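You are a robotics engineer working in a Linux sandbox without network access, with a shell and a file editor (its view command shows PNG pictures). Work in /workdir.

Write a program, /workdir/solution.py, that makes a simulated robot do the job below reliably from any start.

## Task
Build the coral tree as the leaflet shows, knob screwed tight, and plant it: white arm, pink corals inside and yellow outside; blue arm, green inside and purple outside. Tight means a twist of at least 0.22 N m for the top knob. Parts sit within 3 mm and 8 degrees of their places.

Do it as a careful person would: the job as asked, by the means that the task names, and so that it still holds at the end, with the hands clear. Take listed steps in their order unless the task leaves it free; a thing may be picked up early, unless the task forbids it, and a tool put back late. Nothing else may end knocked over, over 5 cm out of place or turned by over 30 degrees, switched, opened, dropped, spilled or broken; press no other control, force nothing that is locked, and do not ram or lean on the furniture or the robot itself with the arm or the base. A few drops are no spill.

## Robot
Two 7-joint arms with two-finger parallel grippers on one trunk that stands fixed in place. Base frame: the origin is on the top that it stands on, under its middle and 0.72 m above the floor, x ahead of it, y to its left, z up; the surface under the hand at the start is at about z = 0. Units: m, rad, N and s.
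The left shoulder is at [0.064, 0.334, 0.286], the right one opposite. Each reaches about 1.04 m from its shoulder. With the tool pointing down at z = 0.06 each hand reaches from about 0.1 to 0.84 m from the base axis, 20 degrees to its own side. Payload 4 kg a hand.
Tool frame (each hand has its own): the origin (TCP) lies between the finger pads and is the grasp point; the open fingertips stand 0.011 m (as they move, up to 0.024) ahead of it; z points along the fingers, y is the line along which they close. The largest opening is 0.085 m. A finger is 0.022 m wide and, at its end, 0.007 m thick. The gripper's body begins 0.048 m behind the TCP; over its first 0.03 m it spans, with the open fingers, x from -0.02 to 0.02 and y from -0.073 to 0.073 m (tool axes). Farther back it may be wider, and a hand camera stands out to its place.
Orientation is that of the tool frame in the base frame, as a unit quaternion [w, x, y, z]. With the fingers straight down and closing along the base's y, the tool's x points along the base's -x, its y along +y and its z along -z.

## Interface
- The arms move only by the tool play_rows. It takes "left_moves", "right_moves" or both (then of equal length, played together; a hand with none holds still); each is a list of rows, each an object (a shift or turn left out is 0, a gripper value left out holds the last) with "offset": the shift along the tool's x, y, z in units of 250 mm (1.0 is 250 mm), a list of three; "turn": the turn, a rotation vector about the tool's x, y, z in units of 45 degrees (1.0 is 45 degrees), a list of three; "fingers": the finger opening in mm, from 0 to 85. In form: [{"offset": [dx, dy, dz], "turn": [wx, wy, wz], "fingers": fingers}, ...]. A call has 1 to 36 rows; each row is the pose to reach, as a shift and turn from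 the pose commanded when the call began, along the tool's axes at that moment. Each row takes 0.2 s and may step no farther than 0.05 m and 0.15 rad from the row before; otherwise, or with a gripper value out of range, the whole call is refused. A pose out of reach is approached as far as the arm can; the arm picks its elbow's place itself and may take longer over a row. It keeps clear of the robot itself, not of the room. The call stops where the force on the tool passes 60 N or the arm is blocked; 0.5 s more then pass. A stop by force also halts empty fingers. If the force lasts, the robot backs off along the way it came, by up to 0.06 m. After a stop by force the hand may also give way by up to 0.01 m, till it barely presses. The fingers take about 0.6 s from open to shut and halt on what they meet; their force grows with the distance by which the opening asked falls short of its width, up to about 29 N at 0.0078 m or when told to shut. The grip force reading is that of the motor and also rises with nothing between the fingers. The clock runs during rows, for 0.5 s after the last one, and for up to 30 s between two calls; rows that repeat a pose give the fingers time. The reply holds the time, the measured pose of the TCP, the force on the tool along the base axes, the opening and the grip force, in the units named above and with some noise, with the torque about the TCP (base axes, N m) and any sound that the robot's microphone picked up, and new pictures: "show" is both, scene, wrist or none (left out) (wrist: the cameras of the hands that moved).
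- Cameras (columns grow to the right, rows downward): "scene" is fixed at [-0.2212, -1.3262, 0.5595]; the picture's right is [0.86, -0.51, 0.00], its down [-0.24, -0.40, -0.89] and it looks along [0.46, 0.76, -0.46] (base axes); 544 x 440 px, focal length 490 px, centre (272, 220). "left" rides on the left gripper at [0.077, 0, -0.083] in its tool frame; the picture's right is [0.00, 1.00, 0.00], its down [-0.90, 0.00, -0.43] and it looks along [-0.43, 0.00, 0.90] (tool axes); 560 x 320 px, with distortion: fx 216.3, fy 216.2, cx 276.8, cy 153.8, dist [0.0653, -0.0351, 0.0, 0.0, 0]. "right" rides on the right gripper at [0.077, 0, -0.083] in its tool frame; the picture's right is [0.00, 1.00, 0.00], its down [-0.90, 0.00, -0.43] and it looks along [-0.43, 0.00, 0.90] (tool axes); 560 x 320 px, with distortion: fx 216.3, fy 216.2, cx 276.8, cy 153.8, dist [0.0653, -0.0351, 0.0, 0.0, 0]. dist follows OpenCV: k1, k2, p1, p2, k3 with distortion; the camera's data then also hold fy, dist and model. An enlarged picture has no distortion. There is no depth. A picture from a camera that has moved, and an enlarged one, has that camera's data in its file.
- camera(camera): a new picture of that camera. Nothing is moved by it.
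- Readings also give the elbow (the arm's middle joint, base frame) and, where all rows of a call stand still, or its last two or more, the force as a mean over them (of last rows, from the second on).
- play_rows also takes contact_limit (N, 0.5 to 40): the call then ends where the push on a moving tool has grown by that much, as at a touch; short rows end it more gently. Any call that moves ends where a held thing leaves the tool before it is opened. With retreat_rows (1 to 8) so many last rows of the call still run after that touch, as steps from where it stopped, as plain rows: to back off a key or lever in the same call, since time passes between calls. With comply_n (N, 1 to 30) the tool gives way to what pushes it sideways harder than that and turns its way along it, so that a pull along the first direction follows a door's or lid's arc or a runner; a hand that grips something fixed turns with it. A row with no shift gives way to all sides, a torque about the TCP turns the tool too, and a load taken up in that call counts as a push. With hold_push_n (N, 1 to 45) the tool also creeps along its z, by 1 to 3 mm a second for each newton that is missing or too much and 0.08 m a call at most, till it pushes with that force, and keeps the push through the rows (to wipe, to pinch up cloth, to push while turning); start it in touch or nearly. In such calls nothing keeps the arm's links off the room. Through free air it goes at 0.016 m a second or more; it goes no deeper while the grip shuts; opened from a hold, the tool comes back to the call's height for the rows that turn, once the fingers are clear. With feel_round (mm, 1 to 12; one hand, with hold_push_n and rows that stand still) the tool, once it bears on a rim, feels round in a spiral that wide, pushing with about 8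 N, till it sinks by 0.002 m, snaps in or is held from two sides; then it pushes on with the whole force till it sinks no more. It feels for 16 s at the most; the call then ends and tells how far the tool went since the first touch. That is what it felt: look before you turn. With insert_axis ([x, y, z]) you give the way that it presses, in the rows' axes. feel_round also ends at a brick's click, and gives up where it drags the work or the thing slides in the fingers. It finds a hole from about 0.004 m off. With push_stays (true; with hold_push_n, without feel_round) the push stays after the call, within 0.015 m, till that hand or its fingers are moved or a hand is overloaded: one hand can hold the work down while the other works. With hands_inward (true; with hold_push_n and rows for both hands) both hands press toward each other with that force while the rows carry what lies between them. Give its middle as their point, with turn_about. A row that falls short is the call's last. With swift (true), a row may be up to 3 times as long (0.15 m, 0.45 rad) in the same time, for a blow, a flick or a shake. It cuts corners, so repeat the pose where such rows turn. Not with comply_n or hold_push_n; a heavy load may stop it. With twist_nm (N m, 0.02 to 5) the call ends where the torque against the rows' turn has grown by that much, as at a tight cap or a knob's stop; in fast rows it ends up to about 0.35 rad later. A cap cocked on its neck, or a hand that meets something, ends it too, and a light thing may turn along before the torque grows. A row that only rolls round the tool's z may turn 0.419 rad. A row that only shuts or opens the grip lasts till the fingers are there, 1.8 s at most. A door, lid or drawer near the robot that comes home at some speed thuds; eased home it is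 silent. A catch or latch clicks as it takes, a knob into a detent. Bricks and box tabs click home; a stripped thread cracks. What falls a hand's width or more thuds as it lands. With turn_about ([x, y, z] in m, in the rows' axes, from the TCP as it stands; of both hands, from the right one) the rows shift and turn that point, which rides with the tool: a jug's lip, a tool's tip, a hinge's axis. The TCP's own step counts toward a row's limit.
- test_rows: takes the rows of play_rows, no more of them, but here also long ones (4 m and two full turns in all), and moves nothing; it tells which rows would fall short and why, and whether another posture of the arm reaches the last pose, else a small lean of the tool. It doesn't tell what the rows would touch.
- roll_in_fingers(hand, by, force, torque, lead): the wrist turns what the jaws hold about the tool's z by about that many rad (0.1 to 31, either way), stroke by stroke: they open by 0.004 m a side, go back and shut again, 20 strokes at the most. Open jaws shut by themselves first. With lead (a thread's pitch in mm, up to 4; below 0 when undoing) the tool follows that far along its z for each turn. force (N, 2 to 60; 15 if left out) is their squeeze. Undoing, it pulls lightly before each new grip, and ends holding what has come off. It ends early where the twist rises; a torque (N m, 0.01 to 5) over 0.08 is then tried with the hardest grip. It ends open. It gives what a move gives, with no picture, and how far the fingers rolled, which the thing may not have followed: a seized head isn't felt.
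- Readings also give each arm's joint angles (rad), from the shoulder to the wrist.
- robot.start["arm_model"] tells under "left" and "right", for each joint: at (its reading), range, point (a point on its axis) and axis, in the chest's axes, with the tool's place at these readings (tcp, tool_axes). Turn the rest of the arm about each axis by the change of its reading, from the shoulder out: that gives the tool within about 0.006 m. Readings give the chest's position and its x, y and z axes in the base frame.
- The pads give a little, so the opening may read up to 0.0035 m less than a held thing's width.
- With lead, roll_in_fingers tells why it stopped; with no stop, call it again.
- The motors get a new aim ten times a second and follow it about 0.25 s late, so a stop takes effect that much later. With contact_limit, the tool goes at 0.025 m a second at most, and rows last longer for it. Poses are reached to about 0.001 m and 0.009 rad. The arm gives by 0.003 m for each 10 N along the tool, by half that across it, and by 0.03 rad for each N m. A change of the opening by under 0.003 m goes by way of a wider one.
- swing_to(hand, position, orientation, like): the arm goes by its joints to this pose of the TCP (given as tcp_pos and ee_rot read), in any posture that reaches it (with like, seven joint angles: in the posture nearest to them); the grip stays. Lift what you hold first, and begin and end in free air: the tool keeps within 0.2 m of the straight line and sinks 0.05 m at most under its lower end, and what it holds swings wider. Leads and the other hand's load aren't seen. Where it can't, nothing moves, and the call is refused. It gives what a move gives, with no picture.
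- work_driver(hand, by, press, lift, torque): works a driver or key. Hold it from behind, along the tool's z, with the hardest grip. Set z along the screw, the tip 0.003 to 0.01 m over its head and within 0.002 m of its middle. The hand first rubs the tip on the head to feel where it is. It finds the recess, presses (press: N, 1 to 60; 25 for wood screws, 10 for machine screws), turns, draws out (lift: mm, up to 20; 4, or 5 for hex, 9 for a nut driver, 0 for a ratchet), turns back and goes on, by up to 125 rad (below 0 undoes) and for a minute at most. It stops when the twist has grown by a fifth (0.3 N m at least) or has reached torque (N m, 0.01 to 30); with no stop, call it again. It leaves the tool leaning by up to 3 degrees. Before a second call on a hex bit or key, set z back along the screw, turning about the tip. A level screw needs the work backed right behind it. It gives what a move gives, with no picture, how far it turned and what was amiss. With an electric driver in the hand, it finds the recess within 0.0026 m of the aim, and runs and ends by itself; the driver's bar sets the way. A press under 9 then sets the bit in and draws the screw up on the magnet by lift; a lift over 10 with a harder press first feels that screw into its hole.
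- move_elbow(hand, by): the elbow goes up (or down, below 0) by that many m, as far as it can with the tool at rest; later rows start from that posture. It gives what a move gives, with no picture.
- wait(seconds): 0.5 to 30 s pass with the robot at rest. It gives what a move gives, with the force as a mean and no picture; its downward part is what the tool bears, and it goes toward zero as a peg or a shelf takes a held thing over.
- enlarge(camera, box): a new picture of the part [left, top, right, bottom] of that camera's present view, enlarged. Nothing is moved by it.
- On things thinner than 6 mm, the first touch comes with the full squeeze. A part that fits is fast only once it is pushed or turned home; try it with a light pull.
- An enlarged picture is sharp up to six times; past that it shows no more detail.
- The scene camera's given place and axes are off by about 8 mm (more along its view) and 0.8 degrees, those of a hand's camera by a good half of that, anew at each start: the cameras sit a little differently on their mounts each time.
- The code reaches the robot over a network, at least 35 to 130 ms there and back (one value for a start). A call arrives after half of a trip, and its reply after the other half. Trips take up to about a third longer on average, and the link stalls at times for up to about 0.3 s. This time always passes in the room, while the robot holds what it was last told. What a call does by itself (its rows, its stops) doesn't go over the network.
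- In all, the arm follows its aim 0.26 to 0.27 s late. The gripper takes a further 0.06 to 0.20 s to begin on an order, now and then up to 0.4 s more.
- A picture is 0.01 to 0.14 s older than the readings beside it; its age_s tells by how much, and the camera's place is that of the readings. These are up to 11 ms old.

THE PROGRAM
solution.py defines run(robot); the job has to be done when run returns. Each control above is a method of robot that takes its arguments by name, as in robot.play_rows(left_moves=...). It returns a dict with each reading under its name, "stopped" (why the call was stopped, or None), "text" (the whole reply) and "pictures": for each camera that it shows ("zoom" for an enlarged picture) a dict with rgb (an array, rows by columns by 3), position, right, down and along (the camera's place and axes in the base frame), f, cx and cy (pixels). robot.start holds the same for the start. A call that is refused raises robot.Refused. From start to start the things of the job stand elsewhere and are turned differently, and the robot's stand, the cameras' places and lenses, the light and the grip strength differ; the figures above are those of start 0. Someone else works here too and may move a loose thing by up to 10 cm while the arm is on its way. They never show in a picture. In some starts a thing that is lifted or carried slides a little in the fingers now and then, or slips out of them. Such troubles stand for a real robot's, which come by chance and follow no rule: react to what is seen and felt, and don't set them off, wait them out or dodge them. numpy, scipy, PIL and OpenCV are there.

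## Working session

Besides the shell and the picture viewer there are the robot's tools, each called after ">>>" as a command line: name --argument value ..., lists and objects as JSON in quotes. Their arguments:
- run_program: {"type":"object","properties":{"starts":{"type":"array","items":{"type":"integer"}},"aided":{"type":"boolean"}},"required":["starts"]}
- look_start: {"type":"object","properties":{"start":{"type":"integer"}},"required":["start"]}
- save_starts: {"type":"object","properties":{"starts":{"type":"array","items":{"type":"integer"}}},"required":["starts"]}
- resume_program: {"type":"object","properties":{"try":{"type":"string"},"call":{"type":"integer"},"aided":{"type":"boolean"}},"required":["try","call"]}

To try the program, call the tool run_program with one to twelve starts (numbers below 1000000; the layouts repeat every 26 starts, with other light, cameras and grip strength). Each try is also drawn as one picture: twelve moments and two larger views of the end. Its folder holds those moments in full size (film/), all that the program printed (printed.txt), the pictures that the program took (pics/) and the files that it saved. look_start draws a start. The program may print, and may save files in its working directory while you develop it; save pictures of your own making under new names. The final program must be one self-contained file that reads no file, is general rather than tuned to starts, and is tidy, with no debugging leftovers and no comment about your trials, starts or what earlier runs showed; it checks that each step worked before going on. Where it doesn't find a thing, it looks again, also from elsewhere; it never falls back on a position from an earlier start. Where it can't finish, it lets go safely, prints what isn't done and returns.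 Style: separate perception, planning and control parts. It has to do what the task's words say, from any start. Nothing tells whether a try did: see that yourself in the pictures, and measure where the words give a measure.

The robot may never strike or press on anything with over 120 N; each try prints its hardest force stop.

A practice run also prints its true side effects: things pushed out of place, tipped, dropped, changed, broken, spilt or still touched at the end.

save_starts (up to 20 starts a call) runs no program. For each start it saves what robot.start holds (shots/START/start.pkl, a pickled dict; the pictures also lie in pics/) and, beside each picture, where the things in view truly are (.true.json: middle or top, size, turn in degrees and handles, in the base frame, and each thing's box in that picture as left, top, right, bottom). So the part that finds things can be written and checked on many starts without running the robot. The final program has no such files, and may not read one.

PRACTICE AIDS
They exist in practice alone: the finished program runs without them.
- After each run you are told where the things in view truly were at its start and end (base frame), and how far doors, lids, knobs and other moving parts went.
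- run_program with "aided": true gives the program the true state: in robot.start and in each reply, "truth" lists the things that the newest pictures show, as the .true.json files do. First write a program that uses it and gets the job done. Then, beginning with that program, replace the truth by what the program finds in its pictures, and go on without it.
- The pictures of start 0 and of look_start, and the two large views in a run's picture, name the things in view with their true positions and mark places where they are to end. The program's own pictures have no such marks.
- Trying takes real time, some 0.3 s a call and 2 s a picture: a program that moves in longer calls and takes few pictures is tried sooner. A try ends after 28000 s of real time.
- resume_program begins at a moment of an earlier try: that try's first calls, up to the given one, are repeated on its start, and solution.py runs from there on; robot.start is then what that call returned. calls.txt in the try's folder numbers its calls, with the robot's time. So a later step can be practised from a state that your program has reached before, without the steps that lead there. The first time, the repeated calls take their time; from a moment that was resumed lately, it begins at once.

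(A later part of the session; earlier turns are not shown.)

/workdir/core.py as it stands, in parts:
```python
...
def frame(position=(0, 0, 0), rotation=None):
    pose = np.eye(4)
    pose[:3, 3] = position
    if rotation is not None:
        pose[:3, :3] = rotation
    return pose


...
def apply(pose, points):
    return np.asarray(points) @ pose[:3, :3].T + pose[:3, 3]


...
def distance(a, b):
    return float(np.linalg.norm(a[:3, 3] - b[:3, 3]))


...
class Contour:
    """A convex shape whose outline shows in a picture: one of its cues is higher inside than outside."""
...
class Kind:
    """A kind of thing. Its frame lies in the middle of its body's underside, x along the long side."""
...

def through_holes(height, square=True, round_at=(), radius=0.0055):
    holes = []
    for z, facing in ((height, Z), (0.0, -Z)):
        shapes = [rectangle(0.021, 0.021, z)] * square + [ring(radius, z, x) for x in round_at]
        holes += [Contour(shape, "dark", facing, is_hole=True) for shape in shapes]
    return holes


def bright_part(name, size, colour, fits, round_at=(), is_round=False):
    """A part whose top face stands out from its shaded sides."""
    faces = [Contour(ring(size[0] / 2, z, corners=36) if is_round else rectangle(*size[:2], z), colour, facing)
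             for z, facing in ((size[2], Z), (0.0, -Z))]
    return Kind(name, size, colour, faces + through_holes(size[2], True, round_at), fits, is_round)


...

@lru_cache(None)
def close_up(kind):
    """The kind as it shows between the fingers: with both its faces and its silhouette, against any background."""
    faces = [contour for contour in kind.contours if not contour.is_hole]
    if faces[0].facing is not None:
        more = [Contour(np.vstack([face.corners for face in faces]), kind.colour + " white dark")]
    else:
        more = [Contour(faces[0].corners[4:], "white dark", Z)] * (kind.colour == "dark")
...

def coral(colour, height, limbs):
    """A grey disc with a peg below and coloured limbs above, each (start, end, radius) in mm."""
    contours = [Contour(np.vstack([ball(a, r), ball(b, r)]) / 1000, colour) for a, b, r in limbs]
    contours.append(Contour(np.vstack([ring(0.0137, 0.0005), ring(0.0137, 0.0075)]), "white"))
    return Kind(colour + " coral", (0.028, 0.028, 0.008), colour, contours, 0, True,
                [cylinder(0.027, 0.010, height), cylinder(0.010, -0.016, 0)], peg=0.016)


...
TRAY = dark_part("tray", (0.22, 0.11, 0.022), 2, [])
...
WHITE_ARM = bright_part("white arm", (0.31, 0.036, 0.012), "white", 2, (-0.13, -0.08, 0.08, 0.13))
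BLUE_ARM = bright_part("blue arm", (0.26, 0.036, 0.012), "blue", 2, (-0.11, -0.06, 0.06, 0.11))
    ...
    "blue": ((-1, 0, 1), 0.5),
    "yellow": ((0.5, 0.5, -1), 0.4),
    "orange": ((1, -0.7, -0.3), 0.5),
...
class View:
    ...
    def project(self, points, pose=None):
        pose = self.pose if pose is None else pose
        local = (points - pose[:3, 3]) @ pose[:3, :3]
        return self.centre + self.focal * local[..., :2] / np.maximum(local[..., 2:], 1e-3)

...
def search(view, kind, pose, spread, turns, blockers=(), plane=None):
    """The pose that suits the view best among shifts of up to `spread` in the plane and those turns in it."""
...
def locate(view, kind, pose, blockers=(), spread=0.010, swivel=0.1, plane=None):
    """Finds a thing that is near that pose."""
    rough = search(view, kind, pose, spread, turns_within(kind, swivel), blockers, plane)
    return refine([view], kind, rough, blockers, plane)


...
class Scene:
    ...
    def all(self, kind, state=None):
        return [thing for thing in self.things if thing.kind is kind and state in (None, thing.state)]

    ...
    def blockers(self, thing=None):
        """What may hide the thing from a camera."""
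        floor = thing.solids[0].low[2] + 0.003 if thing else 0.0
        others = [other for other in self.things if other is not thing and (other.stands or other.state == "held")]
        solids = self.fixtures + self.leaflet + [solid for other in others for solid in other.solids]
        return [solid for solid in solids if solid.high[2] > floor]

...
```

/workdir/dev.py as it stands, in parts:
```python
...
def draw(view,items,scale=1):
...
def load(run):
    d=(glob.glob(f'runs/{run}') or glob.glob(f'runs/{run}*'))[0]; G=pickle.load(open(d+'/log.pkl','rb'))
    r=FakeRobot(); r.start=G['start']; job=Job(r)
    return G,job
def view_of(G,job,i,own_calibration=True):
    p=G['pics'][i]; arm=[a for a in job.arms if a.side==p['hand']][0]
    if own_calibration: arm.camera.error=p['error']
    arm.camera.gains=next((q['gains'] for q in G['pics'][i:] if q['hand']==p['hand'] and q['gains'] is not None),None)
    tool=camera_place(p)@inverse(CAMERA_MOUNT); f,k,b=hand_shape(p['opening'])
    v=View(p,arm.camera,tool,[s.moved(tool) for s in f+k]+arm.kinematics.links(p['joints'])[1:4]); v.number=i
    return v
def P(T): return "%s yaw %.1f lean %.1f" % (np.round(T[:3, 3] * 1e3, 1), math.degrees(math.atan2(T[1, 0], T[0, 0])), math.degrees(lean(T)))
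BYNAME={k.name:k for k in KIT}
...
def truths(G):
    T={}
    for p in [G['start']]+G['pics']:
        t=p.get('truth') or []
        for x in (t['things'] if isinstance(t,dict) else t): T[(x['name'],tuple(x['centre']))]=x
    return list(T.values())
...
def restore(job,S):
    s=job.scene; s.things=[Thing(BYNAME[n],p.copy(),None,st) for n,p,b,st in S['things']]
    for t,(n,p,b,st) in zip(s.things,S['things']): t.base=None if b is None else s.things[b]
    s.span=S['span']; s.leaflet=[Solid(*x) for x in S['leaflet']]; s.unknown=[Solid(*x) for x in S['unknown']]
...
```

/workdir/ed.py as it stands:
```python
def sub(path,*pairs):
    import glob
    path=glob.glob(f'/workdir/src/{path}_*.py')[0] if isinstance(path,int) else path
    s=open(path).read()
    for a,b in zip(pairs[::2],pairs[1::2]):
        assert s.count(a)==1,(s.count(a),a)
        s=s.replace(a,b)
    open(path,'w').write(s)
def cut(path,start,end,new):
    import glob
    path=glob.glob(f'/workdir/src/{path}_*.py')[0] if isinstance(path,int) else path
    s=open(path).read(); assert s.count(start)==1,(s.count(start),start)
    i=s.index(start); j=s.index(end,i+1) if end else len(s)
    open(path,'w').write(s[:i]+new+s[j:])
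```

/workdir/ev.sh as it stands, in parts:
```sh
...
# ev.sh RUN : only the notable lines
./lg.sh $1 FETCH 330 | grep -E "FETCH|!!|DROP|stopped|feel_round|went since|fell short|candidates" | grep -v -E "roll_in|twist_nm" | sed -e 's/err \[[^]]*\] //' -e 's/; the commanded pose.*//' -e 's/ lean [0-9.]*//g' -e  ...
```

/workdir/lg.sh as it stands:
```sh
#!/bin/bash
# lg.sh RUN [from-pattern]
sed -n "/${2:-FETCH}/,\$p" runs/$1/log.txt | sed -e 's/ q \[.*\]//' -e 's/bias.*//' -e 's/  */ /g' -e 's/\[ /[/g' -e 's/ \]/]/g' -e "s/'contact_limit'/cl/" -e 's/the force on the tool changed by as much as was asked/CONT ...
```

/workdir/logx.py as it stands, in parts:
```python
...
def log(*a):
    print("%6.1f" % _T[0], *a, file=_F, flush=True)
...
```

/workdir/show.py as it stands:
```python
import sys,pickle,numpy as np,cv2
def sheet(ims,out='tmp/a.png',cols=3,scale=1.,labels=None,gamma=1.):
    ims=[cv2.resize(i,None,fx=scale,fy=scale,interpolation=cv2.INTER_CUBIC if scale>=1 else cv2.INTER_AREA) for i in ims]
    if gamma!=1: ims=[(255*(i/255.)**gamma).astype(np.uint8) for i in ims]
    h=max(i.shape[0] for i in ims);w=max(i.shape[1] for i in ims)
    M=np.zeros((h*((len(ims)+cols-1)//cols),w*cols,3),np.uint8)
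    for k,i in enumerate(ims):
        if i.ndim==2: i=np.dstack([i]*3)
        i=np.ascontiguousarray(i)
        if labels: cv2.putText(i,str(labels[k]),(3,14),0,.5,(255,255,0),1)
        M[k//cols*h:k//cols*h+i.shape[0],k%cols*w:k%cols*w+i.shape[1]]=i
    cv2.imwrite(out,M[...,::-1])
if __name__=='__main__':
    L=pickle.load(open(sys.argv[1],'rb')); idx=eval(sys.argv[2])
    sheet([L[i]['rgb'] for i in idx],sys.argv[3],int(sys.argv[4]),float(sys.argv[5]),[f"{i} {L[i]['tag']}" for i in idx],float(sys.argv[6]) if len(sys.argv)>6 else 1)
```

```bash
cd /workdir; cat >> dev.py <<'E'
def scene_at(G,job,i):
    """the scene as it was known when picture i was taken"""
    p=G['pics'][i]; S=[s for n,s in G['events'] if n<=p['call']]
    restore(job,(S or [G['events'][0][1]])[-1]); s=job.scene
    for t,(n,pose,st) in zip(s.things,p['things']):
        t.pose,t.state=pose.copy(),st
        if st=='held': t.base=None
    return view_of(G,job,i)
E
cat > fit.py <<'E'
# fit.py kind cols scale run:idx,idx ...   draws the fit of the first thing of that kind
from dev import *
k=[x for n,x in BYNAME.items() if n.startswith(sys.argv[1])][0]; ims=[]
for a in sys.argv[4:]:
    r,ii=a.split(':'); G,job=load(r)
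    for i in map(int,ii.split(',')):
        v=scene_at(G,job,i); t=min(job.scene.all(k),key=lambda t:distance(t.pose,v.tool))
        s=locate(v,k,t.pose,job.scene.blockers(t),.012,.15*bool(k.fits))
        v.raw=(255*(v.raw/255)**.6).astype(np.uint8)
        ims.append(draw(v,[('%d '%i,s)]))
sheet(ims,'tmp/a.png',int(sys.argv[2]),float(sys.argv[3]))
E
python fit.py tray 3 1 018_start6:90,94,99 018_start9:87,91 018_start10:57,61,65,77
```

```text
(no output)
```

View /workdir/tmp/a.png

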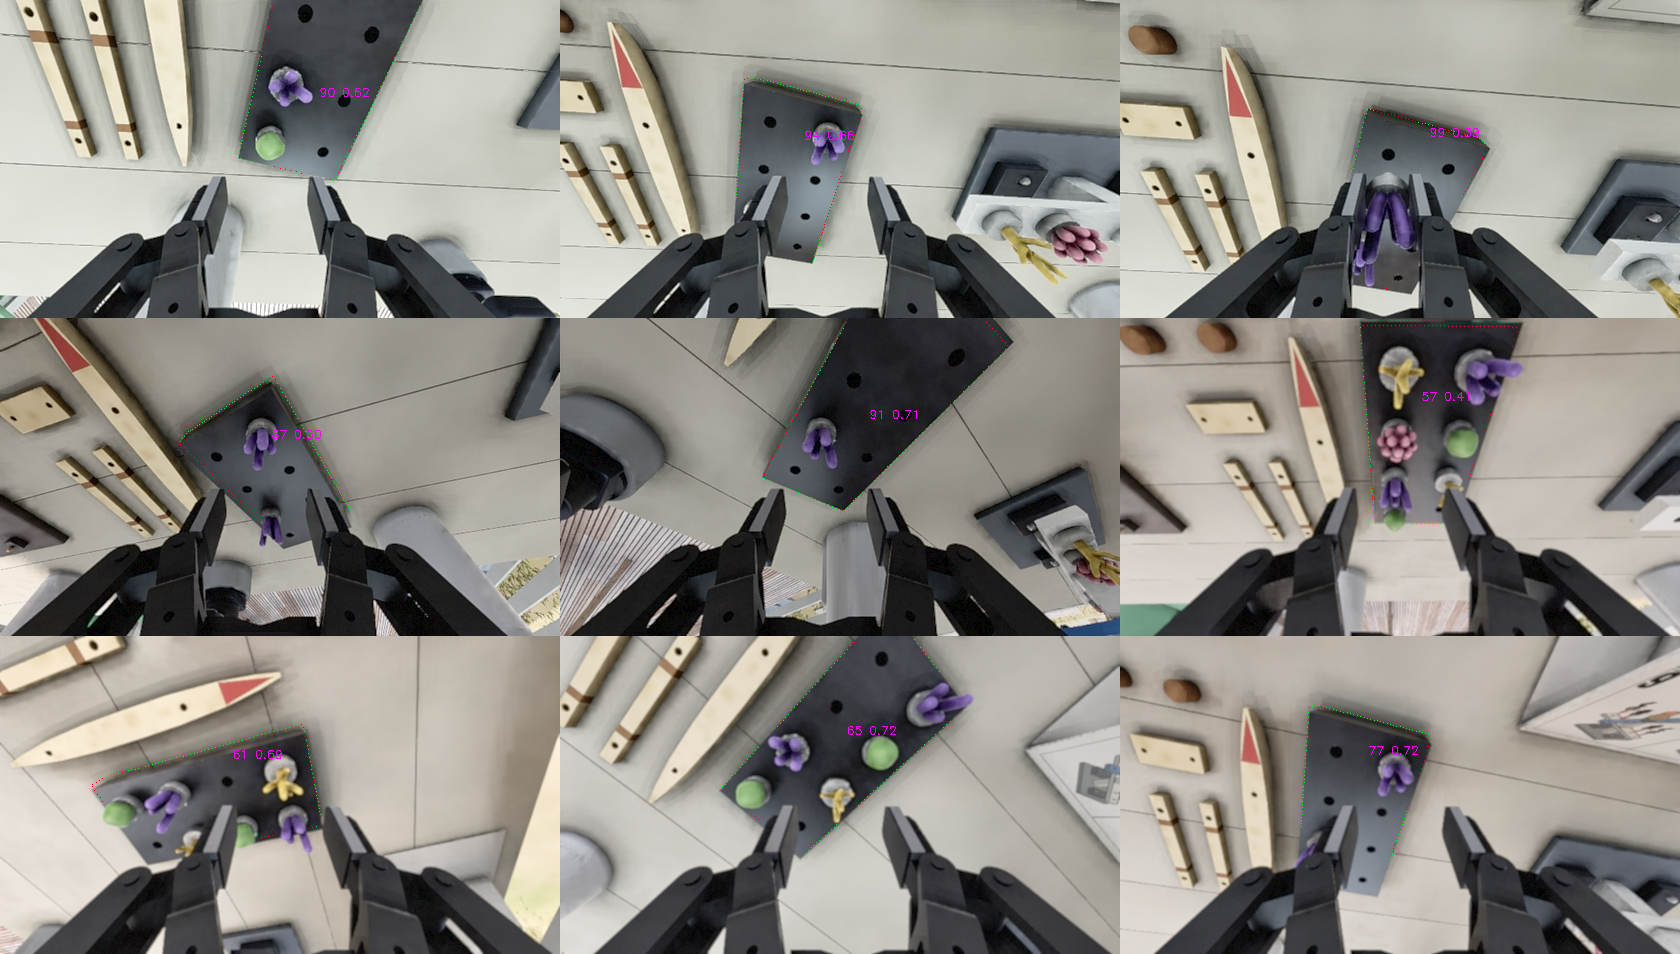

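```bash
cd /workdir; cat sh.py; python - <<'E'
from dev import *
G,job=load('017_start2')
print([(i,p['tag'][-7:]) for i,p in enumerate(G['pics']) if i>76 and i<92])
print([t for t in truths(G) if 'coral' in t['name']][0])
ims=[G['pics'][i]['rgb'][:,120:440] for i in range(78,133,7)]+[G['pics'][i]['rgb'][:,120:440] for i in range(83,133,7)]
G,job=load('018_start9')
ims+=[cv2.resize(p['rgb'][100:260,200:360],None,fx=2,fy=2,interpolation=cv2.INTER_CUBIC) for i,p in enumerate(G['pics']) if i>53 and p['tag'].endswith('fetch') and G['pics'][i-1]['tag'].endswith('fetch')][:8]
print([i.shape for i in ims][:2])
sheet(ims,'tmp/a.png',8,.7)
E
```

```text
import sys,glob,pickle
from show import sheet
L=pickle.load(open(glob.glob(f'runs/{sys.argv[1]}')[0]+'/log.pkl','rb'))['pics']; idx=[i for i in eval(sys.argv[2]) if i<len(L)]
a=sys.argv[3:]+[None]*3
sheet([L[i]['rgb'] for i in idx],'tmp/a.png',int(a[0] or 4),float(a[1] or .7),[f"{i} {L[i]['tag']}" for i in idx],float(a[2] or 1))
[(77, 'h/fetch'), (78, 'h/fetch'), (79, 'h/fetch'), (80, 'h/fetch'), (81, 'ck_load'), (82, 'deliver'), (83, 'deliver'), (84, 'h/fetch'), (85, 'h/fetch'), (86, 'h/fetch'), (87, 'h/fetch'), (88, 'ck_load'), (89, 'deliver'), (90, 'deliver'), (91, 'h/fetch')]
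{'name': 'pink coral', 'centre': [0.21, -0.2, 0.033], 'size': [0.028, 0.028, 0.054], 'yaw': -98.0, 'tilt': 1, 'foot_top_z': [0.006, 0.06]}
[(318, 320, 3), (318, 320, 3)]
```

View /workdir/tmp/a.png

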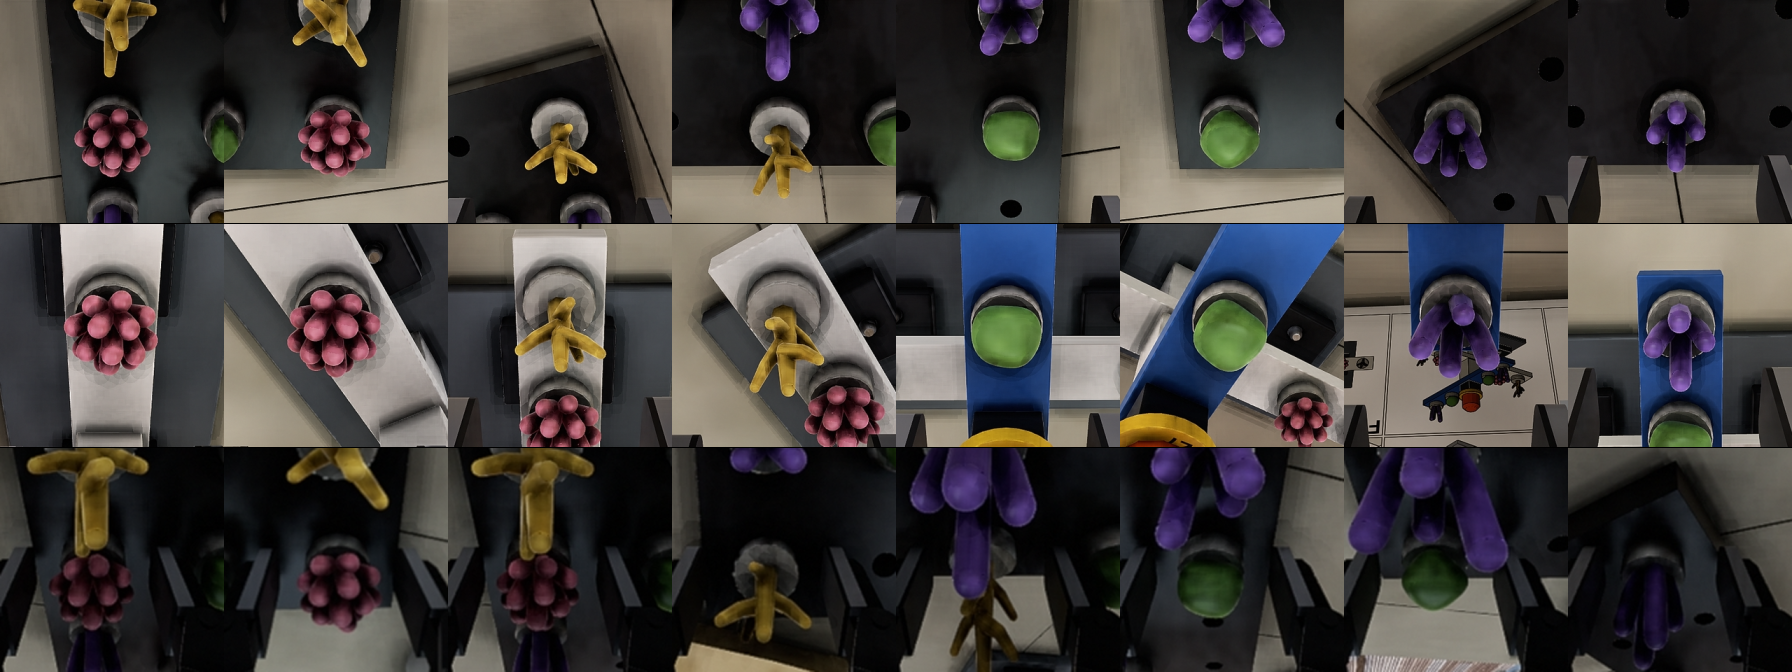

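```bash
cd /workdir; cat > st.py <<'E'
# st.py where runs... : statistics of the logged sightings
import sys,re,glob,collections,numpy as np
D=collections.defaultdict(list)
for r in sys.argv[2:]:
  for f in sorted(glob.glob(f'runs/{r}*/log.txt')):
    tag=''
    for l in open(f):
        m=re.search(r' pic (\d+) (\S+)',l)
        if m: tag=m[2].split('/')[-1]
        m=re.search(r'seen (.*) (\w+) q (\S+) sight (\S+) col (\S+) d \[(.*?)\]',l)
        if m and re.fullmatch(sys.argv[1],tag+'/'+m[2]): D[m[1]].append((float(m[3]),float(m[5]),np.linalg.norm([float(x) for x in m[6].split()])))
for k,v in D.items():
    v=np.array(v); print('%-15s n%3d'%(k,len(v)),'q',np.sort(v[:,0])[:4],np.median(v[:,0]).round(2),'col',np.sort(v[:,1])[:3],'d',np.sort(v[:,2])[::-1][:4].round(1),np.median(v[:,2]).round(1))
E
for w in fetch/update fetch/fetch deliver/update deliver/deliver let_go/let_go; do echo $w; python st.py $w 018; done; python - <<'E'
from dev import *
ims=[]
for r in ('018_start6','018_start9','018_start10','018_start12'):
    G,job=load(r); n=0
    for i,p in enumerate(G['pics']):
        if p['load'] and 'coral' in p['load'][0] and p['tag'].endswith('deliver') and n<8:
            v=scene_at(G,job,i); c=v.project(apply(v.tool@p['load'][1],(0,0,-.05))).astype(int); n+=1
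            im=np.pad(p['rgb'],((60,60),(60,60),(0,0)))[c[1]:c[1]+120,c[0]:c[0]+120]
            ims.append(cv2.resize(im,None,fx=1.8,fy=1.8,interpolation=cv2.INTER_CUBIC))
sheet(ims,'tmp/a.png',8,1)
E
```

```text
fetch/update
ballast weight  n 12 q [0.74 0.78 0.82 0.87] 0.89 col [0.91 0.95 0.97] d [1.4 1.1 1.  1. ] 0.6
long collar     n 12 q [0.74 0.84 0.85 0.88] 0.92 col [0.9 0.9 0.9] d [1.6 1.  0.8 0.6] 0.4
white arm       n  4 q [0.94 0.95 0.96 0.98] 0.96 col [0.99 1.   1.  ] d [0.9 0.7 0.4 0.1] 0.5
blue arm        n  4 q [0.94 0.94 0.97 0.98] 0.96 col [0.93 1.   1.  ] d [0.9 0.3 0.3 0.1] 0.3
short collar    n  4 q [0.88 0.89 0.91 0.91] 0.9 col [0.75 0.83 0.87] d [0.7 0.6 0.5 0.5] 0.6
number tag      n  4 q [0.92 0.95 0.95 0.96] 0.95 col [1. 1. 1.] d [0.7 0.7 0.4 0.1] 0.5
top knob        n  6 q [0.87 0.89 0.9  0.93] 0.92 col [0.91 0.97 0.99] d [0.9 0.9 0.6 0.4] 0.5
tray            n 35 q [0.3  0.41 0.49 0.49] 0.67 col [0.61 0.63 0.67] d [7.  6.8 6.7 6.3] 2.6
fetch/fetch
ballast weight  n 12 q [0.54 0.57 0.57 0.65] 0.72 col [0.72 0.86 0.91] d [3.7 1.2 1.1 1.1] 0.6
long collar     n 12 q [0.48 0.53 0.57 0.59] 0.66 col [0.19 0.21 0.23] d [4.6 3.7 3.1 2.8] 2.1
white arm       n  4 q [0.91 0.93 0.95 0.96] 0.94 col [0.96 0.97 0.99] d [0.7 0.6 0.5 0.4] 0.6
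blue arm        n  4 q [0.91 0.92 0.93 0.96] 0.92 col [0.82 1.   1.  ] d [0.3 0.2 0.2 0.1] 0.2
short collar    n  4 q [0.65 0.68 0.71 0.83] 0.7 col [0.72 0.76 0.78] d [0.5 0.4 0.3 0.2] 0.3
number tag      n  4 q [0.85 0.86 0.86 0.91] 0.86 col [1. 1. 1.] d [0.4 0.3 0.1 0.1] 0.2
top knob        n  5 q [0.73 0.74 0.75 0.78] 0.75 col [0.84 0.89 0.92] d [0.6 0.4 0.3 0.3] 0.3
pink coral      n  4 q [0.29 0.31 0.36 0.43] 0.34 col [0.68 0.78 0.86] d [3.6 2.5 2.2 1.9] 2.3
yellow coral    n  8 q [0.29 0.32 0.36 0.37] 0.39 col [0.92 0.93 0.93] d [9.9 5.8 3.8 3.1] 3.1
green coral     n  7 q [0.3  0.33 0.36 0.41] 0.41 col [1. 1. 1.] d [3.7 3.1 2.  1.7] 1.7
purple coral    n  9 q [0.11 0.18 0.18 0.18] 0.25 col [0.41 0.52 0.55] d [7.7 6.4 5.8 5.8] 4.6
deliver/update
stand           n 40 q [0.41 0.42 0.43 0.45] 0.86 col [0. 0. 0.] d [6.6 6.5 5.3 3.3] 0.8
white arm       n 15 q [0.72 0.73 0.81 0.81] 0.87 col [0.81 0.82 0.86] d [4.4 1.6 1.1 1.1] 0.8
blue arm        n 19 q [0.39 0.57 0.62 0.64] 0.78 col [0.89 0.9  0.9 ] d [5.6 3.7 2.2 2. ] 0.6
tray            n  2 q [0.51 0.88] 0.7 col [0.78 0.96] d [4.9 2.3] 3.6
deliver/deliver
white arm       n  4 q [0.62 0.7  0.72 0.86] 0.71 col [0.82 0.82 0.83] d [0.8 0.7 0.5 0.4] 0.6
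blue arm        n  4 q [0.71 0.75 0.75 0.78] 0.75 col [0.92 0.93 1.  ] d [1.  0.8 0.5 0.4] 0.6
let_go/let_go
ballast weight  n 12 q [0.38 0.4  0.41 0.46] 0.52 col [0.53 0.56 0.56] d [3.2 1.6 1.3 1.2] 1.0
long collar     n  8 q [0.03 0.43 0.61 0.7 ] 0.72 col [0.09 0.65 0.86] d [2.2 1.6 0.8 0.7] 0.7
white arm       n  4 q [0.9  0.92 0.94 0.94] 0.93 col [0.91 0.93 0.94] d [0.9 0.3 0.2 0.1] 0.2
blue arm        n  4 q [0.77 0.79 0.79 0.88] 0.79 col [0.9  0.98 0.98] d [1.3 0.8 0.1 0.1] 0.5
short collar    n  3 q [0.58 0.63 0.69] 0.63 col [0.87 0.97 0.98] d [3.6 3.2 0.2] 3.2
number tag      n  4 q [0.82 0.86 0.86 0.9 ] 0.86 col [1. 1. 1.] d [0.9 0.6 0.4 0.4] 0.5
top knob        n  5 q [0.57 0.64 0.73 0.8 ] 0.73 col [0.83 0.91 0.91] d [2.7 2.2 1.8 1.3] 1.8
pink coral      n  9 q [0.23 0.24 0.25 0.25] 0.26 col [0.78 0.79 0.81] d [2.1 1.7 1.3 1.1] 0.9
yellow coral    n  8 q [0.34 0.35 0.35 0.36] 0.38 col [0.72 0.84 0.87] d [1.4 1.4 1.  0.8] 0.8
green coral     n  7 q [0.36 0.37 0.39 0.4 ] 0.4 col [1. 1. 1.] d [3.8 1.6 1.4 1.1] 1.1
purple coral    n  9 q [0.26 0.28 0.28 0.3 ] 0.31 col [0.49 0.67 0.68] d [5.2 4.  1.9 1.6] 1.5
```

View /workdir/tmp/a.png

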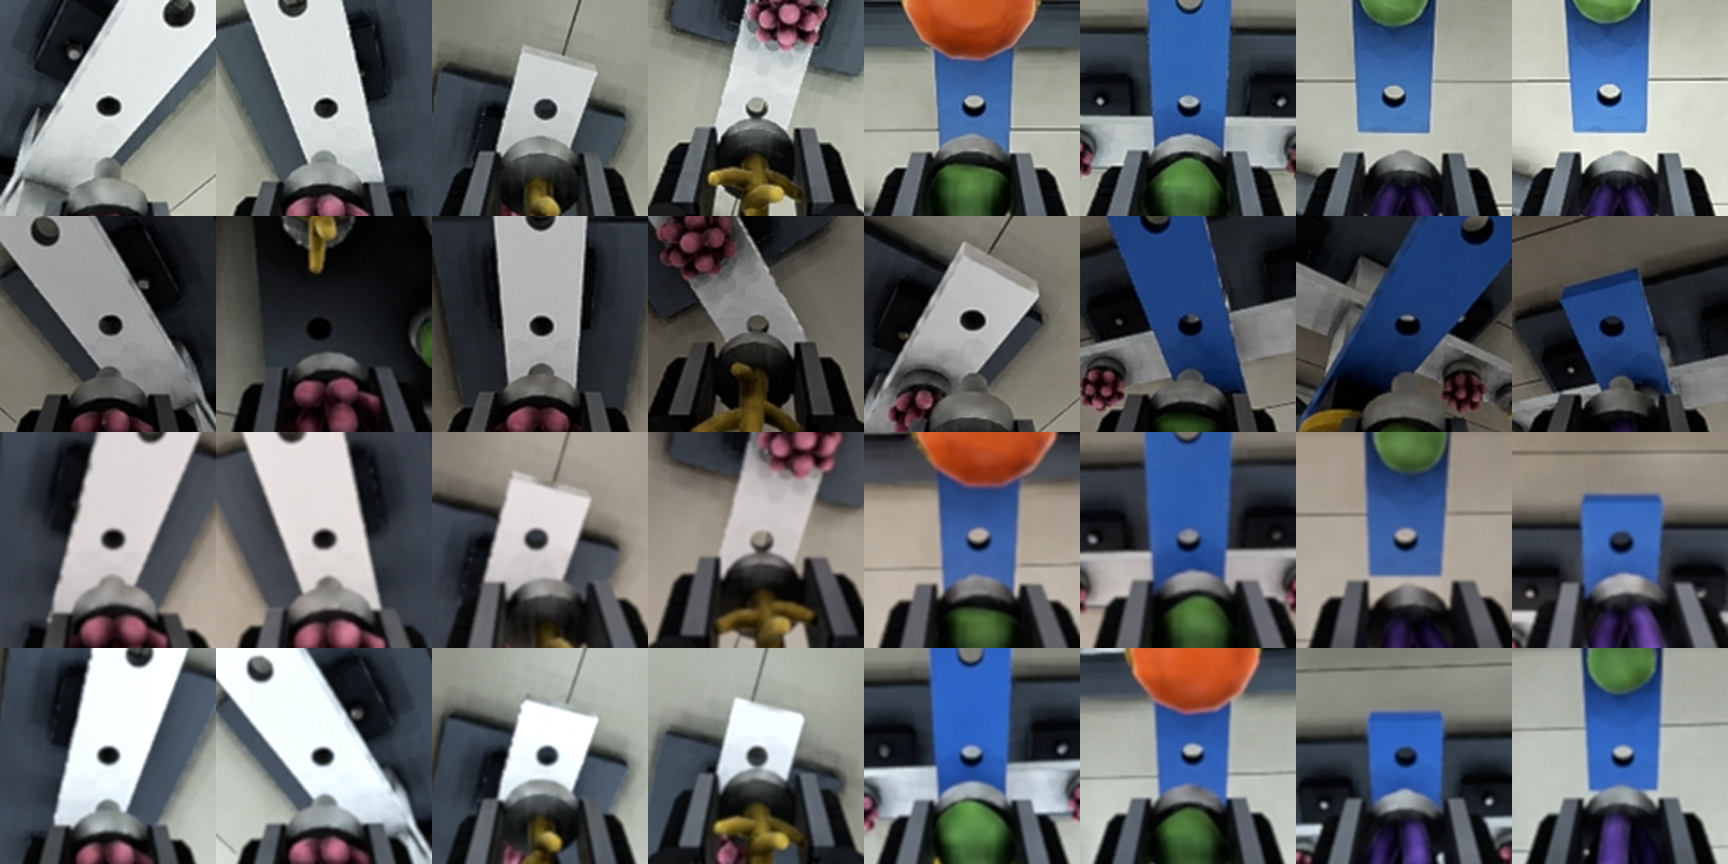

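```bash
cd /workdir; ./lg.sh 018_start6 " 939.2" 250 | head -6 | sed 's/ lean [0-9.]*//'; grep -h -E "^ 939.2" runs/018_start6/log.txt | sed 's/.*stopped/stopped/'; ./lg.sh 018_start12 " 502\.[0-9] " 200 | head -12| sed 's/ lean [0-9.]*//'; ./lg.sh 018_start12 " 70[0-9]\.[0-9] " 200 | head -8| sed 's/ lean [0-9.]*//'; grep -h "'wait'" runs/018_start10/log.txt | sed "s/.*right_torque//" | cut -c1-90; grep -h -E "FETCH|seen stand" runs/018_start12/log.txt | sed -n 8,16p | cut -c1-190 | sed 's/  */ /g'
```

```text
 939.2 play 4 {cl: 8} #404 r [350.9 -119.7 177.7] yaw 0.1 err [0.1 -0.1 -0.] F [0. 0.1 -0.8] M [-0.01 0.06 0.03] op 27.1 stopped in row 4 (right hand): CONTACT; the commanded pose now lies on the row's line, as far along as the tool got
 957.8 text: ['the right tool went since the first touch: [0.0061, 0.0019, -0.0002]']
 957.8 play 2 {'hold_push_n': 8, 'feel_round': 5.0} #405 r [355.8 -117.6 160.1] yaw 0.2 err [0. 0. 0.] F [-1.2 7.5 7.1] M [0.11 0.12 -0.02] op 27.1 the arm fell short
 959.7 play 1 #406 r [355.8 -117.4 160.1] yaw 0.1 err [0. 0.2 0.] F [0.1 0.1 0.7] M [0. -0.01 -0.03] op 39.1 
 961.3 play 5 #407 r [355.1 -122.3 236.2] yaw -0.4 err [0. 0. 0.] F [0.1 0.3 0.7] M [0.03 -0.03 0.01] op 39.1 the arm fell short
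 964.9 swing #408 r [316.1 -83.4 298.9] yaw 60.0 err [0.2 -0.3 -0.1] F [0.2 1. 0.7] M [-0.01 -0.02 -0.01] op 39.1 
stopped in row 4 (right hand): the force on the tool changed by as much as was asked; the commanded pose now lies on the row's line, as far along as the tool got
 502.4 swing #222 r [298.7 -519.7 265.4] yaw -0.7 err [-0.4 0. -0.3] F [-0.1 -0.6 -0.5] M [0.01 0.03 -0.01] op 30.0 
 502.4 pic 68 run/build/carry_out/deliver 
 502.4 seen stand update q 0.43 sight 0.27 col 0.53 d [0.1 0.45 0.] tool [0.07 -0.45 -0.07] rot [-1.63 0.01 -1.48]
 503.5 play 2 #224 r [299.6 -518.6 265.6] yaw 2.0 err [0.4 0.3 -0.2] F [-0.4 -0.7 0.] M [0.01 0.01 0.01] op 30.0 
 505.0 play 5 {cl: 8} #225 r [298.8 -519.1 242.4] yaw 2.0 err [-0.4 -0.2 -0.4] F [0.1 -0.1 -0.7] M [-0.02 -0.01 0.02] op 30.0 
 509.2 play 20 {cl: 8} #226 r [299.3 -519. 214.5] yaw 2.0 err [0.1 -0.1 -0.] F [0.7 -0.6 0.3] M [-0.01 -0.02 0.] op 30.0 stopped in row 18 (right hand): CONTACT; the commanded pose now lies
 518.4 text: ['the right tool went since the first touch: [0.0006, -0.0004, -0.0503]']
 518.4 play 2 {'hold_push_n': 8, 'feel_round': 10.0} #227 r [299.9 -519.1 163.9] yaw 0.2 err [0. 0. 0.] F [-0.6 0.1 -0.3] M [0. -0.01 0.] op 30.0 the arm fell short
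 522.9 play 20 {cl: 8} #228 r [300.1 -519.3 68.4] yaw 1.9 err [0.2 -0.2 0.6] F [-0.8 0.2 1.5] M [0.03 -0.21 -0.11] op 30.0 
 524.5 play 5 {cl: 8} #229 r [300.2 -519.4 58.7] yaw 1.9 err [0.3 -0.3 0.6] F [-1.2 1. 2.1] M [0.04 -0.2 -0.09] op 30.0 
 526.0 play 1 #230 r [300.2 -519.4 58.5] yaw 1.7 err [0.3 -0.3 0.4] F [0. 0.2 -0.6] M [0.02 -0.01 -0.01] op 42.2 
 528.5 play 10 #231 r [301.3 -518.9 266.7] yaw 1.6 err [1.1 0.5 0.2] F [0.2 -0.3 -0.9] M [0.02 0.02 -0.04] op 42.2 
 700.8 play 5 {cl: 8} #328 r [291.2 -519. 224.8] yaw -0.1 err [-0.2 0. -0.4] F [0.4 0.4 0.1] M [-0.01 0.02 0.03] op 30.0 
 705.1 play 19 {cl: 8} #329 r [290.9 -519.1 187.1] yaw -0.1 err [-0.5 -0.1 -0.1] F [-0.1 0.4 -0.5] M [-0.02 0.01 0.02] op 30.0 
 706.3 play 3 {cl: 8} #330 r [291.1 -519.5 174.5] yaw -0.1 err [-0.3 -0.5 0.3] F [-0.7 -0.3 -0.3] M [0.02 -0.01 0.01] op 30.0 
 708.2 play 5 {cl: 8} #331 r [290.9 -519.6 167.8] yaw -0.1 err [-0.5 -0.6 -0.] F [0.2 -0.8 1.] M [-0.02 -0.01 0.01] op 30.0 stopped in row 5 (right hand): CONTACT; the commanded pose now li
 725.3 text: ['the right tool went since the first touch: [-0.0015, -0.0061, 0.0]']
 725.3 play 2 {'hold_push_n': 8, 'feel_round': 5.0} #332 r [289.2 -525.6 167.7] yaw -0.0 err [0. 0. 0.] F [8.8 -0.1 7.5] M [0.02 0.01 -0.02] op 30.0 the arm fell short
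 726.7 play 1 #333 r [289.3 -525.5 167.7] yaw -0.0 err [0.1 0.1 0.] F [0. 0.3 -0.2] M [0. 0.01 0.01] op 41.9 
 728.2 play 5 #334 r [284.7 -523.7 247.9] yaw 0.1 err [0. 0. 0.] F [0. 0.4 -0.2] M [-0.04 -0.02 0.03] op 41.9 the arm fell short
', [0.0, 0.0, 0.03]), ('right_opening', 0.0536), ('right_grasp_force', 0.1)]
', [0.01, 0.02, -0.01]), ('right_opening', 0.0536), ('right_grasp_force', 0.1)]
', [-0.03, 0.03, 0.02]), ('right_opening', 0.0536), ('right_grasp_force', 0.0)]
', [0.0, -0.01, -0.02]), ('right_opening', 0.0536), ('right_grasp_force', 0.0)]
', [0.13, 0.15, 0.12]), ('right_opening', 0.0352), ('right_grasp_force', 39.0)]
', [0.2, 0.18, 0.12]), ('right_opening', 0.0352), ('right_grasp_force', 39.0)]
', [0.21, 0.16, 0.1]), ('right_opening', 0.0352), ('right_grasp_force', 38.8)]
', [0.14, 0.16, 0.09]), ('right_opening', 0.0352), ('right_grasp_force', 39.3)]
 233.5 seen stand update q 0.52 sight 0.21 col 0.00 d [ 0.58 -0.23 0. ] tool [ 0.39 0.23 -0.43] rot [-2.8 0. -2.51]
 256.5 seen stand update q 0.45 sight 0.26 col 0.00 d [0.87 0.44 0. ] tool [ 0.58 -0.43 -0.65] rot [-7.3 0.03 -6.57]
 278.8 seen stand update q 0.53 sight 0.21 col 0.00 d [0.64 0.18 0. ] tool [ 0.43 -0.18 -0.48] rot [-3.77 0.01 -3.39]
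 322.6 FETCH long collar right tilt -48 off -8 gap 11 cost 1.88 (pick 0.00) from [ 139.3 -629. 0. ] yaw 135.2 lean 0.0 to [ 290.7 -519.4 12. ] yaw 179.7 lean 0.0
 345.6 seen stand update q 0.50 sight 0.21 col 0.00 d [0.7 0.17 0. ] tool [ 0.46 -0.18 -0.52] rot [-4.54 0.01 -4.05]
 368.6 seen stand update q 0.54 sight 0.21 col 0.00 d [0.27 0.34 0. ] tool [ 0.18 -0.34 -0.2 ] rot [-6.71 0.01 -5.97]
 390.8 seen stand update q 0.56 sight 0.21 col 0.00 d [0.74 0.35 0. ] tool [ 0.49 -0.35 -0.55] rot [-2.2 0.01 -1.95]
 434.4 seen stand update q 0.81 sight 0.64 col 0.89 d [-0.95 -0.61 0. ] tool [ 0.47 -1.01 0.22] rot [ 0.06 0. -0.13]
 434.4 FETCH long collar right tilt -48 off -8 gap 11 cost 1.88 (pick 0.00) from [ 139.8 -629.7 0. ] yaw 135.1 lean 0.0 to [ 289.8 -520.3 12. ] yaw -180.0 lean 0.0
```

```bash
cd /workdir; sed -n 216,224p runs/018_start10/calls.txt | tr '\n' ';'; cat > solution.py <<'E'
import numpy as np
def run(robot):
    def tr():
        r=robot.camera(camera="right"); t=r["truth"]; t=t['things'] if isinstance(t,dict) else t
        return [(x['name'][:4],x['yaw'],round(x['centre'][2],4)) for x in t if x['name'] in('top knob','tree foot')]
    def rows(a,n,f,**k):
        r=robot.play_rows(right_moves=[{"turn":[0,0,a*(i+1)/n/0.7854],"fingers":f} for i in range(n)],**k)
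        q=r['right_ee_rot']
        return 't%.1f'%r['t'],'yaw %.1f'%np.degrees(2*np.arctan2(q[2],q[1])),r['right_torque'],r['right_force'],r['right_grasp_force'],(r['stopped'] or '')[:18]
    print('start',tr())
    for n,a in ((36,.108),(20,.2),(20,.2),(20,.1)):
        print(rows(0,1,0)); print(n,a,rows(a,n,0,twist_nm=.33),tr()); rows(0,1,50)
E
```

```text
216 530.5 s roll_in_fingers;217 590.6 s roll_in_fingers;218 654.8 s roll_in_fingers;219 656.0 s wait;220 657.1 s wait;221 658.3 s wait;222 659.4 s wait;223 660.7 s play_rows;224 673.2 s play_rows;
```

>>> resume_program --try "018_start10" --call 218 --aided true

```text
start 10: the program ran to its end; ended at 675 s after 17 calls; force stops 0; side effects: none; picture: runs/019_start10/film.png
truly, at the start (base frame, m): ballast weight middle [0.118, -0.049, 0.008], turned -62.0 degrees; ballast weight middle [0.43, 0.064, 0.008], turned -80.0 degrees; long collar middle [0.206, -0.26, 0.025], turned -73.0 degrees; white arm middle [0.365, -0.548, 0.006], turned 11.0 degrees; long collar middle [0.239, -0.352, 0.025], turned -99.0 degrees; blue arm middle [0.279, -0.463, 0.006], turned 0.0 degrees; short collar middle [0.445, -0.298, 0.013], turned -120.0 degrees; number tag middle [0.422, -0.375, 0.004], turned -77.0 degrees; pink coral middle [0.3, 0.168, 0.033], turned -92.0 degrees; pink coral middle [0.409, 0.221, 0.033], turned -42.0 degrees; yellow coral middle [0.463, 0.219, 0.041], turned -92.0 degrees; yellow coral middle [0.354, 0.166, 0.041], turned -42.0 degrees; green coral middle [0.301, 0.224, 0.029], turned -92.0 degrees; green coral middle [0.408, 0.165, 0.029], turned -42.0 degrees; purple coral middle [0.355, 0.222, 0.037], turned -92.0 degrees; purple coral middle [0.462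, 0.163, 0.037], turned -42.0 degrees
truly, at the end (base frame, m): ballast weight middle [0.34, -0.099, 0.02], turned 90.0 degrees; ballast weight middle [0.34, -0.242, 0.02], turned -91.0 degrees; long collar middle [0.34, -0.17, 0.037], turned -90.0 degrees; white arm middle [0.34, -0.17, 0.068], turned 90.0 degrees; long collar middle [0.34, -0.171, 0.099], turned -90.0 degrees; blue arm middle [0.34, -0.171, 0.13], turned 0.0 degrees; short collar middle [0.34, -0.171, 0.148], turned -91.0 degrees; number tag middle [0.34, -0.171, 0.165], turned -1.0 degrees; pink coral middle [0.3, 0.168, 0.033], turned -92.0 degrees; pink coral middle [0.409, 0.221, 0.033], turned -42.0 degrees; yellow coral middle [0.463, 0.219, 0.041], turned -92.0 degrees; yellow coral middle [0.354, 0.166, 0.041], turned -42.0 degrees; green coral middle [0.301, 0.224, 0.029], turned -92.0 degrees; green coral middle [0.408, 0.165, 0.029], turned -42.0 degrees; purple coral middle [0.355, 0.222, 0.037], turned -92.0 degrees; purple coral middle [0.462, 0.163, 0.037], turned -42.0 degrees
start []
('t656.3', 'yaw 25.1', [-0.02, -0.02, 0.03], [0.3, 0.5, 0.4], 39.0, '')
36 0.108 ('t658.6', 'yaw 24.5', [-0.04, -0.01, -0.04], [-0.9, 0.0, 1.2], 39.2, 'stopped in row 6 (') []
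('t661.1', 'yaw 24.5', [0.01, 0.04, -0.01], [0.4, -0.2, 0.7], 39.2, '')
20 0.2 ('t662.4', 'yaw 24.0', [-0.12, -0.04, -0.22], [-0.3, 0.1, 0.7], 38.8, 'stopped in row 4 (') []
('t665.4', 'yaw 24.1', [0.0, 0.0, 0.1], [0.8, 0.3, -0.5], 38.7, '')
20 0.2 ('t666.7', 'yaw 23.5', [0.06, 0.05, -0.25], [0.5, -0.2, 0.6], 38.3, 'stopped in row 4 (') []
('t669.0', 'yaw 24.0', [-0.04, -0.02, -0.02], [0.6, 0.0, 1.2], 39.1, '')
20 0.1 ('t672.9', 'yaw 22.4', [0.0, 0.0, -0.06], [-0.9, -0.4, -0.4], 38.2, 'stopped in row 8 (') []
```

View /workdir/runs/018_start6/film.png

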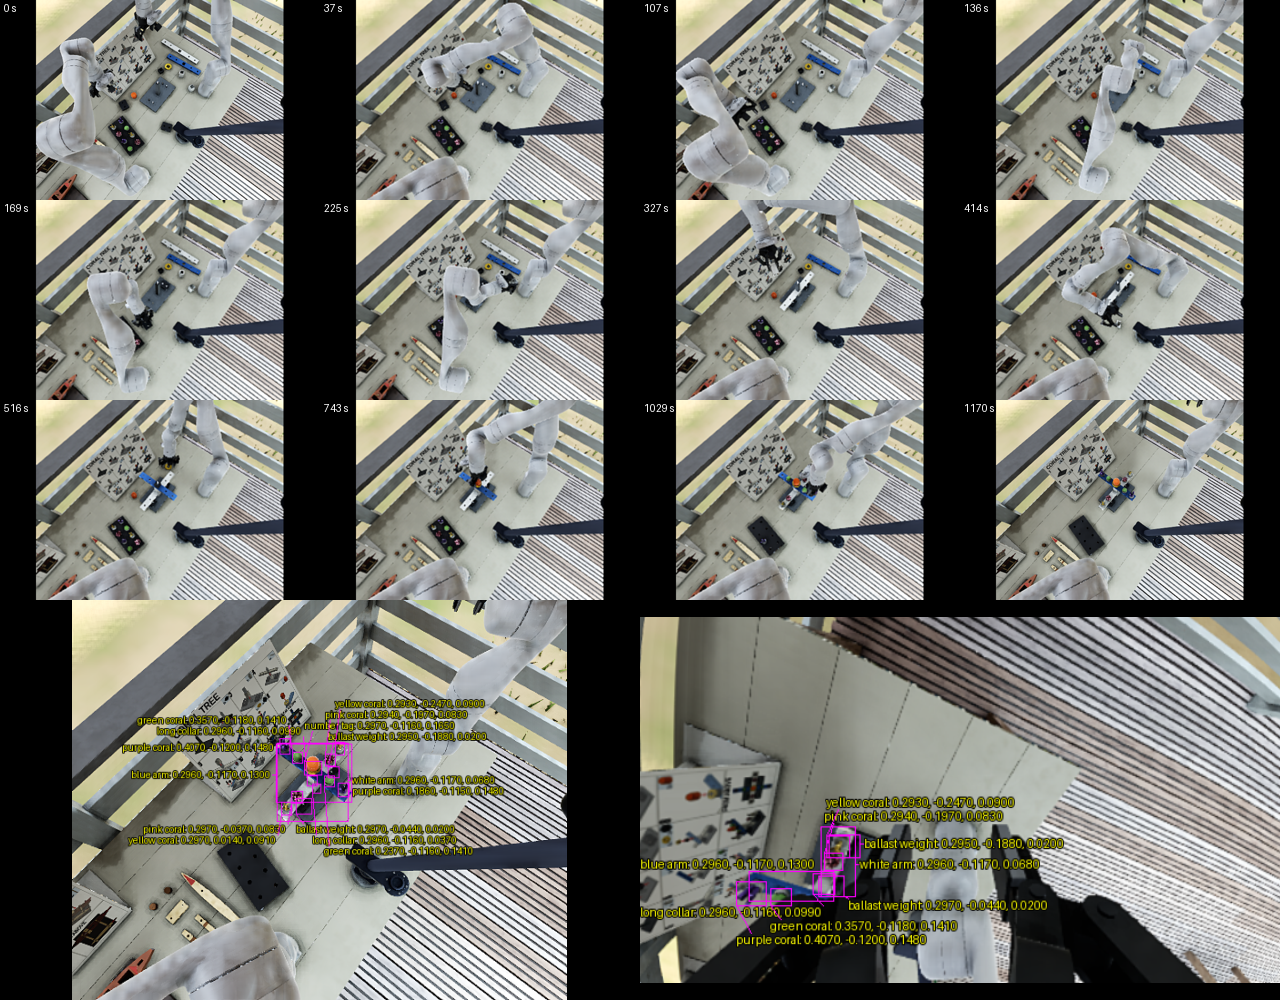

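```bash
cd /workdir; python - <<'E'
from ed import *
sub(2,'''def through_holes(height, square=True, round_at=(), radius=0.0055):''','''def through_holes(height, square=True, round_at=(), radius=0.0055, colour="dark"):''',
'''Contour(shape, "dark", facing, is_hole=True)''','''Contour(shape, "warm" if colour == "blue" else "dark", facing, is_hole=True)''',
'''through_holes(size[2], True, round_at), fits''','''through_holes(size[2], True, round_at, colour=colour), fits''',
'''def coral(colour''','''@lru_cache(None)
def peg_hole(colour):
    """The mouth of a hole for a coral's peg in a face of that colour."""
    return Kind("hole", (0.011, 0.011, 0.0), colour, through_holes(0.0, False, (0.0,), colour=colour)[:1], 0, True)


def coral(colour''')
sub(3,'''    "yellow": ((0.5''','''    "warm": ((1, 0, -1), 0.5),
    "yellow": ((0.5''')
E
python build.py; cat > t11.py <<'E'
from dev import *
rng=np.random.default_rng(0)
for r in ('018_start6','018_start9','018_start10','018_start12','017_start2'):
    G,job=load(r); T=truths(G); scene_at(G,job,len(G['pics'])-1); restore(job,G['events'][0][1]); t=job.scene.all(TRAY)[0]
    tt=[x for x in T if x['name']=='plug rack'][0]
    print(r,'tray survey err',(t.pose[:2,3]-tt['centre'][:2])*1e3,P(t.pose)[-20:-9],tt['yaw'])
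    out=[]
    for i,p in enumerate(G['pics']):
        if p['load'] and 'coral' in p['load'][0] and p['tag'].endswith('deliver'):
            v=scene_at(G,job,i); s=job.scene; c=(v.tool@p['load'][1])[:3,3]
            k=BLUE_ARM if c[2]>.16 else WHITE_ARM if c[2]>.1 else TRAY
            z={BLUE_ARM:.136,WHITE_ARM:.074,TRAY:.022}[k]; bl=s.blockers(s.all(k)[0])
            R=[locate(v,peg_hole(k.colour),frame((*(c[:2]+rng.uniform(-.007,.007,2)),z)),bl,.011,0) for _ in range(6)]
            xy=np.array([x.pose[:2,3] for x in R])
            nxt=[x for q in G['pics'][i:i+2] for x in (q['truth']['things'] if isinstance(q['truth'],dict) else q['truth']) if x['name']==p['load'][0] and x['foot_top_z'][0]<z]
            e=min([xy[0]-x['centre'][:2] for x in nxt] or [np.ones(2)],key=np.linalg.norm)
            out.append('%d q%.2f s%.1f e%.1f'%(i,min(x.quality for x in R),np.ptp(xy,axis=0).max()*1e3,np.linalg.norm(e)*1e3))
    print(' | '.join(out))
E
python t11.py
```

```text
unused: lean peg_holeTraceback (most recent call last):
  File "/workdir/t11.py", line 5, in <module>
    tt=[x for x in T if x['name']=='plug rack'][0]
       ~~~~~~~~~~~~~~~~~~~~~~~~~~~~~~~~~~~~~~~~^^^
IndexError: list index out of range
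```

```bash
cd /workdir; python - <<'E'
from ed import *
sub('t11.py',"tt=[x for x in T if x['name']=='plug rack'][0]","cs=[x['centre'] for x in T if 'coral' in x['name']][:8]; tt=dict(centre=np.mean(cs,0),yaw=0)")
E
python t11.py
```

```text
018_start6 tray survey err [0.62 0.22] ] yaw 167.8 0
72 q0.99 s0.0 e1.0 | 76 q0.99 s0.0 e0.1 | 80 q0.99 s0.0 e0.6 | 84 q0.00 s10.2 e4.6 | 88 q0.99 s0.1 e0.3 | 92 q0.99 s0.0 e6.1 | 96 q0.98 s0.0 e365.4 | 97 q0.00 s24.6 e365.7 | 98 q0.98 s0.0 e365.5 | 99 q0.87 s0.0 e5.6 | 106 q0.99 s0.0 e1.5 | 110 q0.99 s0.0 e221.0 | 111 q0.97 s0.2 e1.7
018_start9 tray survey err [-0.67  0.95]  ] yaw 14.3 0
56 q0.99 s0.0 e1.0 | 65 q0.90 s0.0 e2.4 | 69 q0.99 s0.0 e0.5 | 73 q0.00 s6.7 e1.4 | 77 q1.00 s0.0 e1.0 | 81 q0.98 s0.1 e0.1 | 85 q0.98 s0.0 e0.2 | 89 q0.98 s0.1 e0.7 | 93 q0.99 s0.0 e1.4
018_start10 tray survey err [1.15 0.28] ] yaw 178.4 0
55 q0.99 s0.0 e1.0 | 59 q0.98 s0.0 e0.6 | 63 q0.97 s0.0 e0.8 | 67 q0.00 s7.7 e0.8 | 71 q0.99 s0.0 e1.2 | 75 q0.99 s0.0 e1.0 | 79 q0.96 s0.0 e1.7 | 83 q0.98 s0.0 e0.8
018_start12 tray survey err [1.62 0.54] ] yaw 177.4 0
100 q0.99 s0.0 e0.2 | 104 q0.99 s0.0 e0.9 | 108 q0.99 s0.0 e0.2 | 112 q0.00 s5.9 e6.0 | 116 q0.99 s0.0 e2.1 | 120 q0.99 s0.0 e0.6 | 124 q0.99 s0.0 e1.3 | 128 q0.98 s0.0 e1.3
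017_start2 tray survey err [0.81 0.58] ] yaw 170.7 0
82 q0.86 s0.0 e0.8 | 89 q0.96 s0.0 e0.8 | 96 q0.91 s0.0 e1.5 | 103 q0.96 s0.0 e0.5 | 110 q0.93 s0.0 e2.3 | 117 q0.96 s0.0 e0.5 | 124 q0.86 s0.0 e0.3 | 131 q0.64 s0.0 e0.9
```

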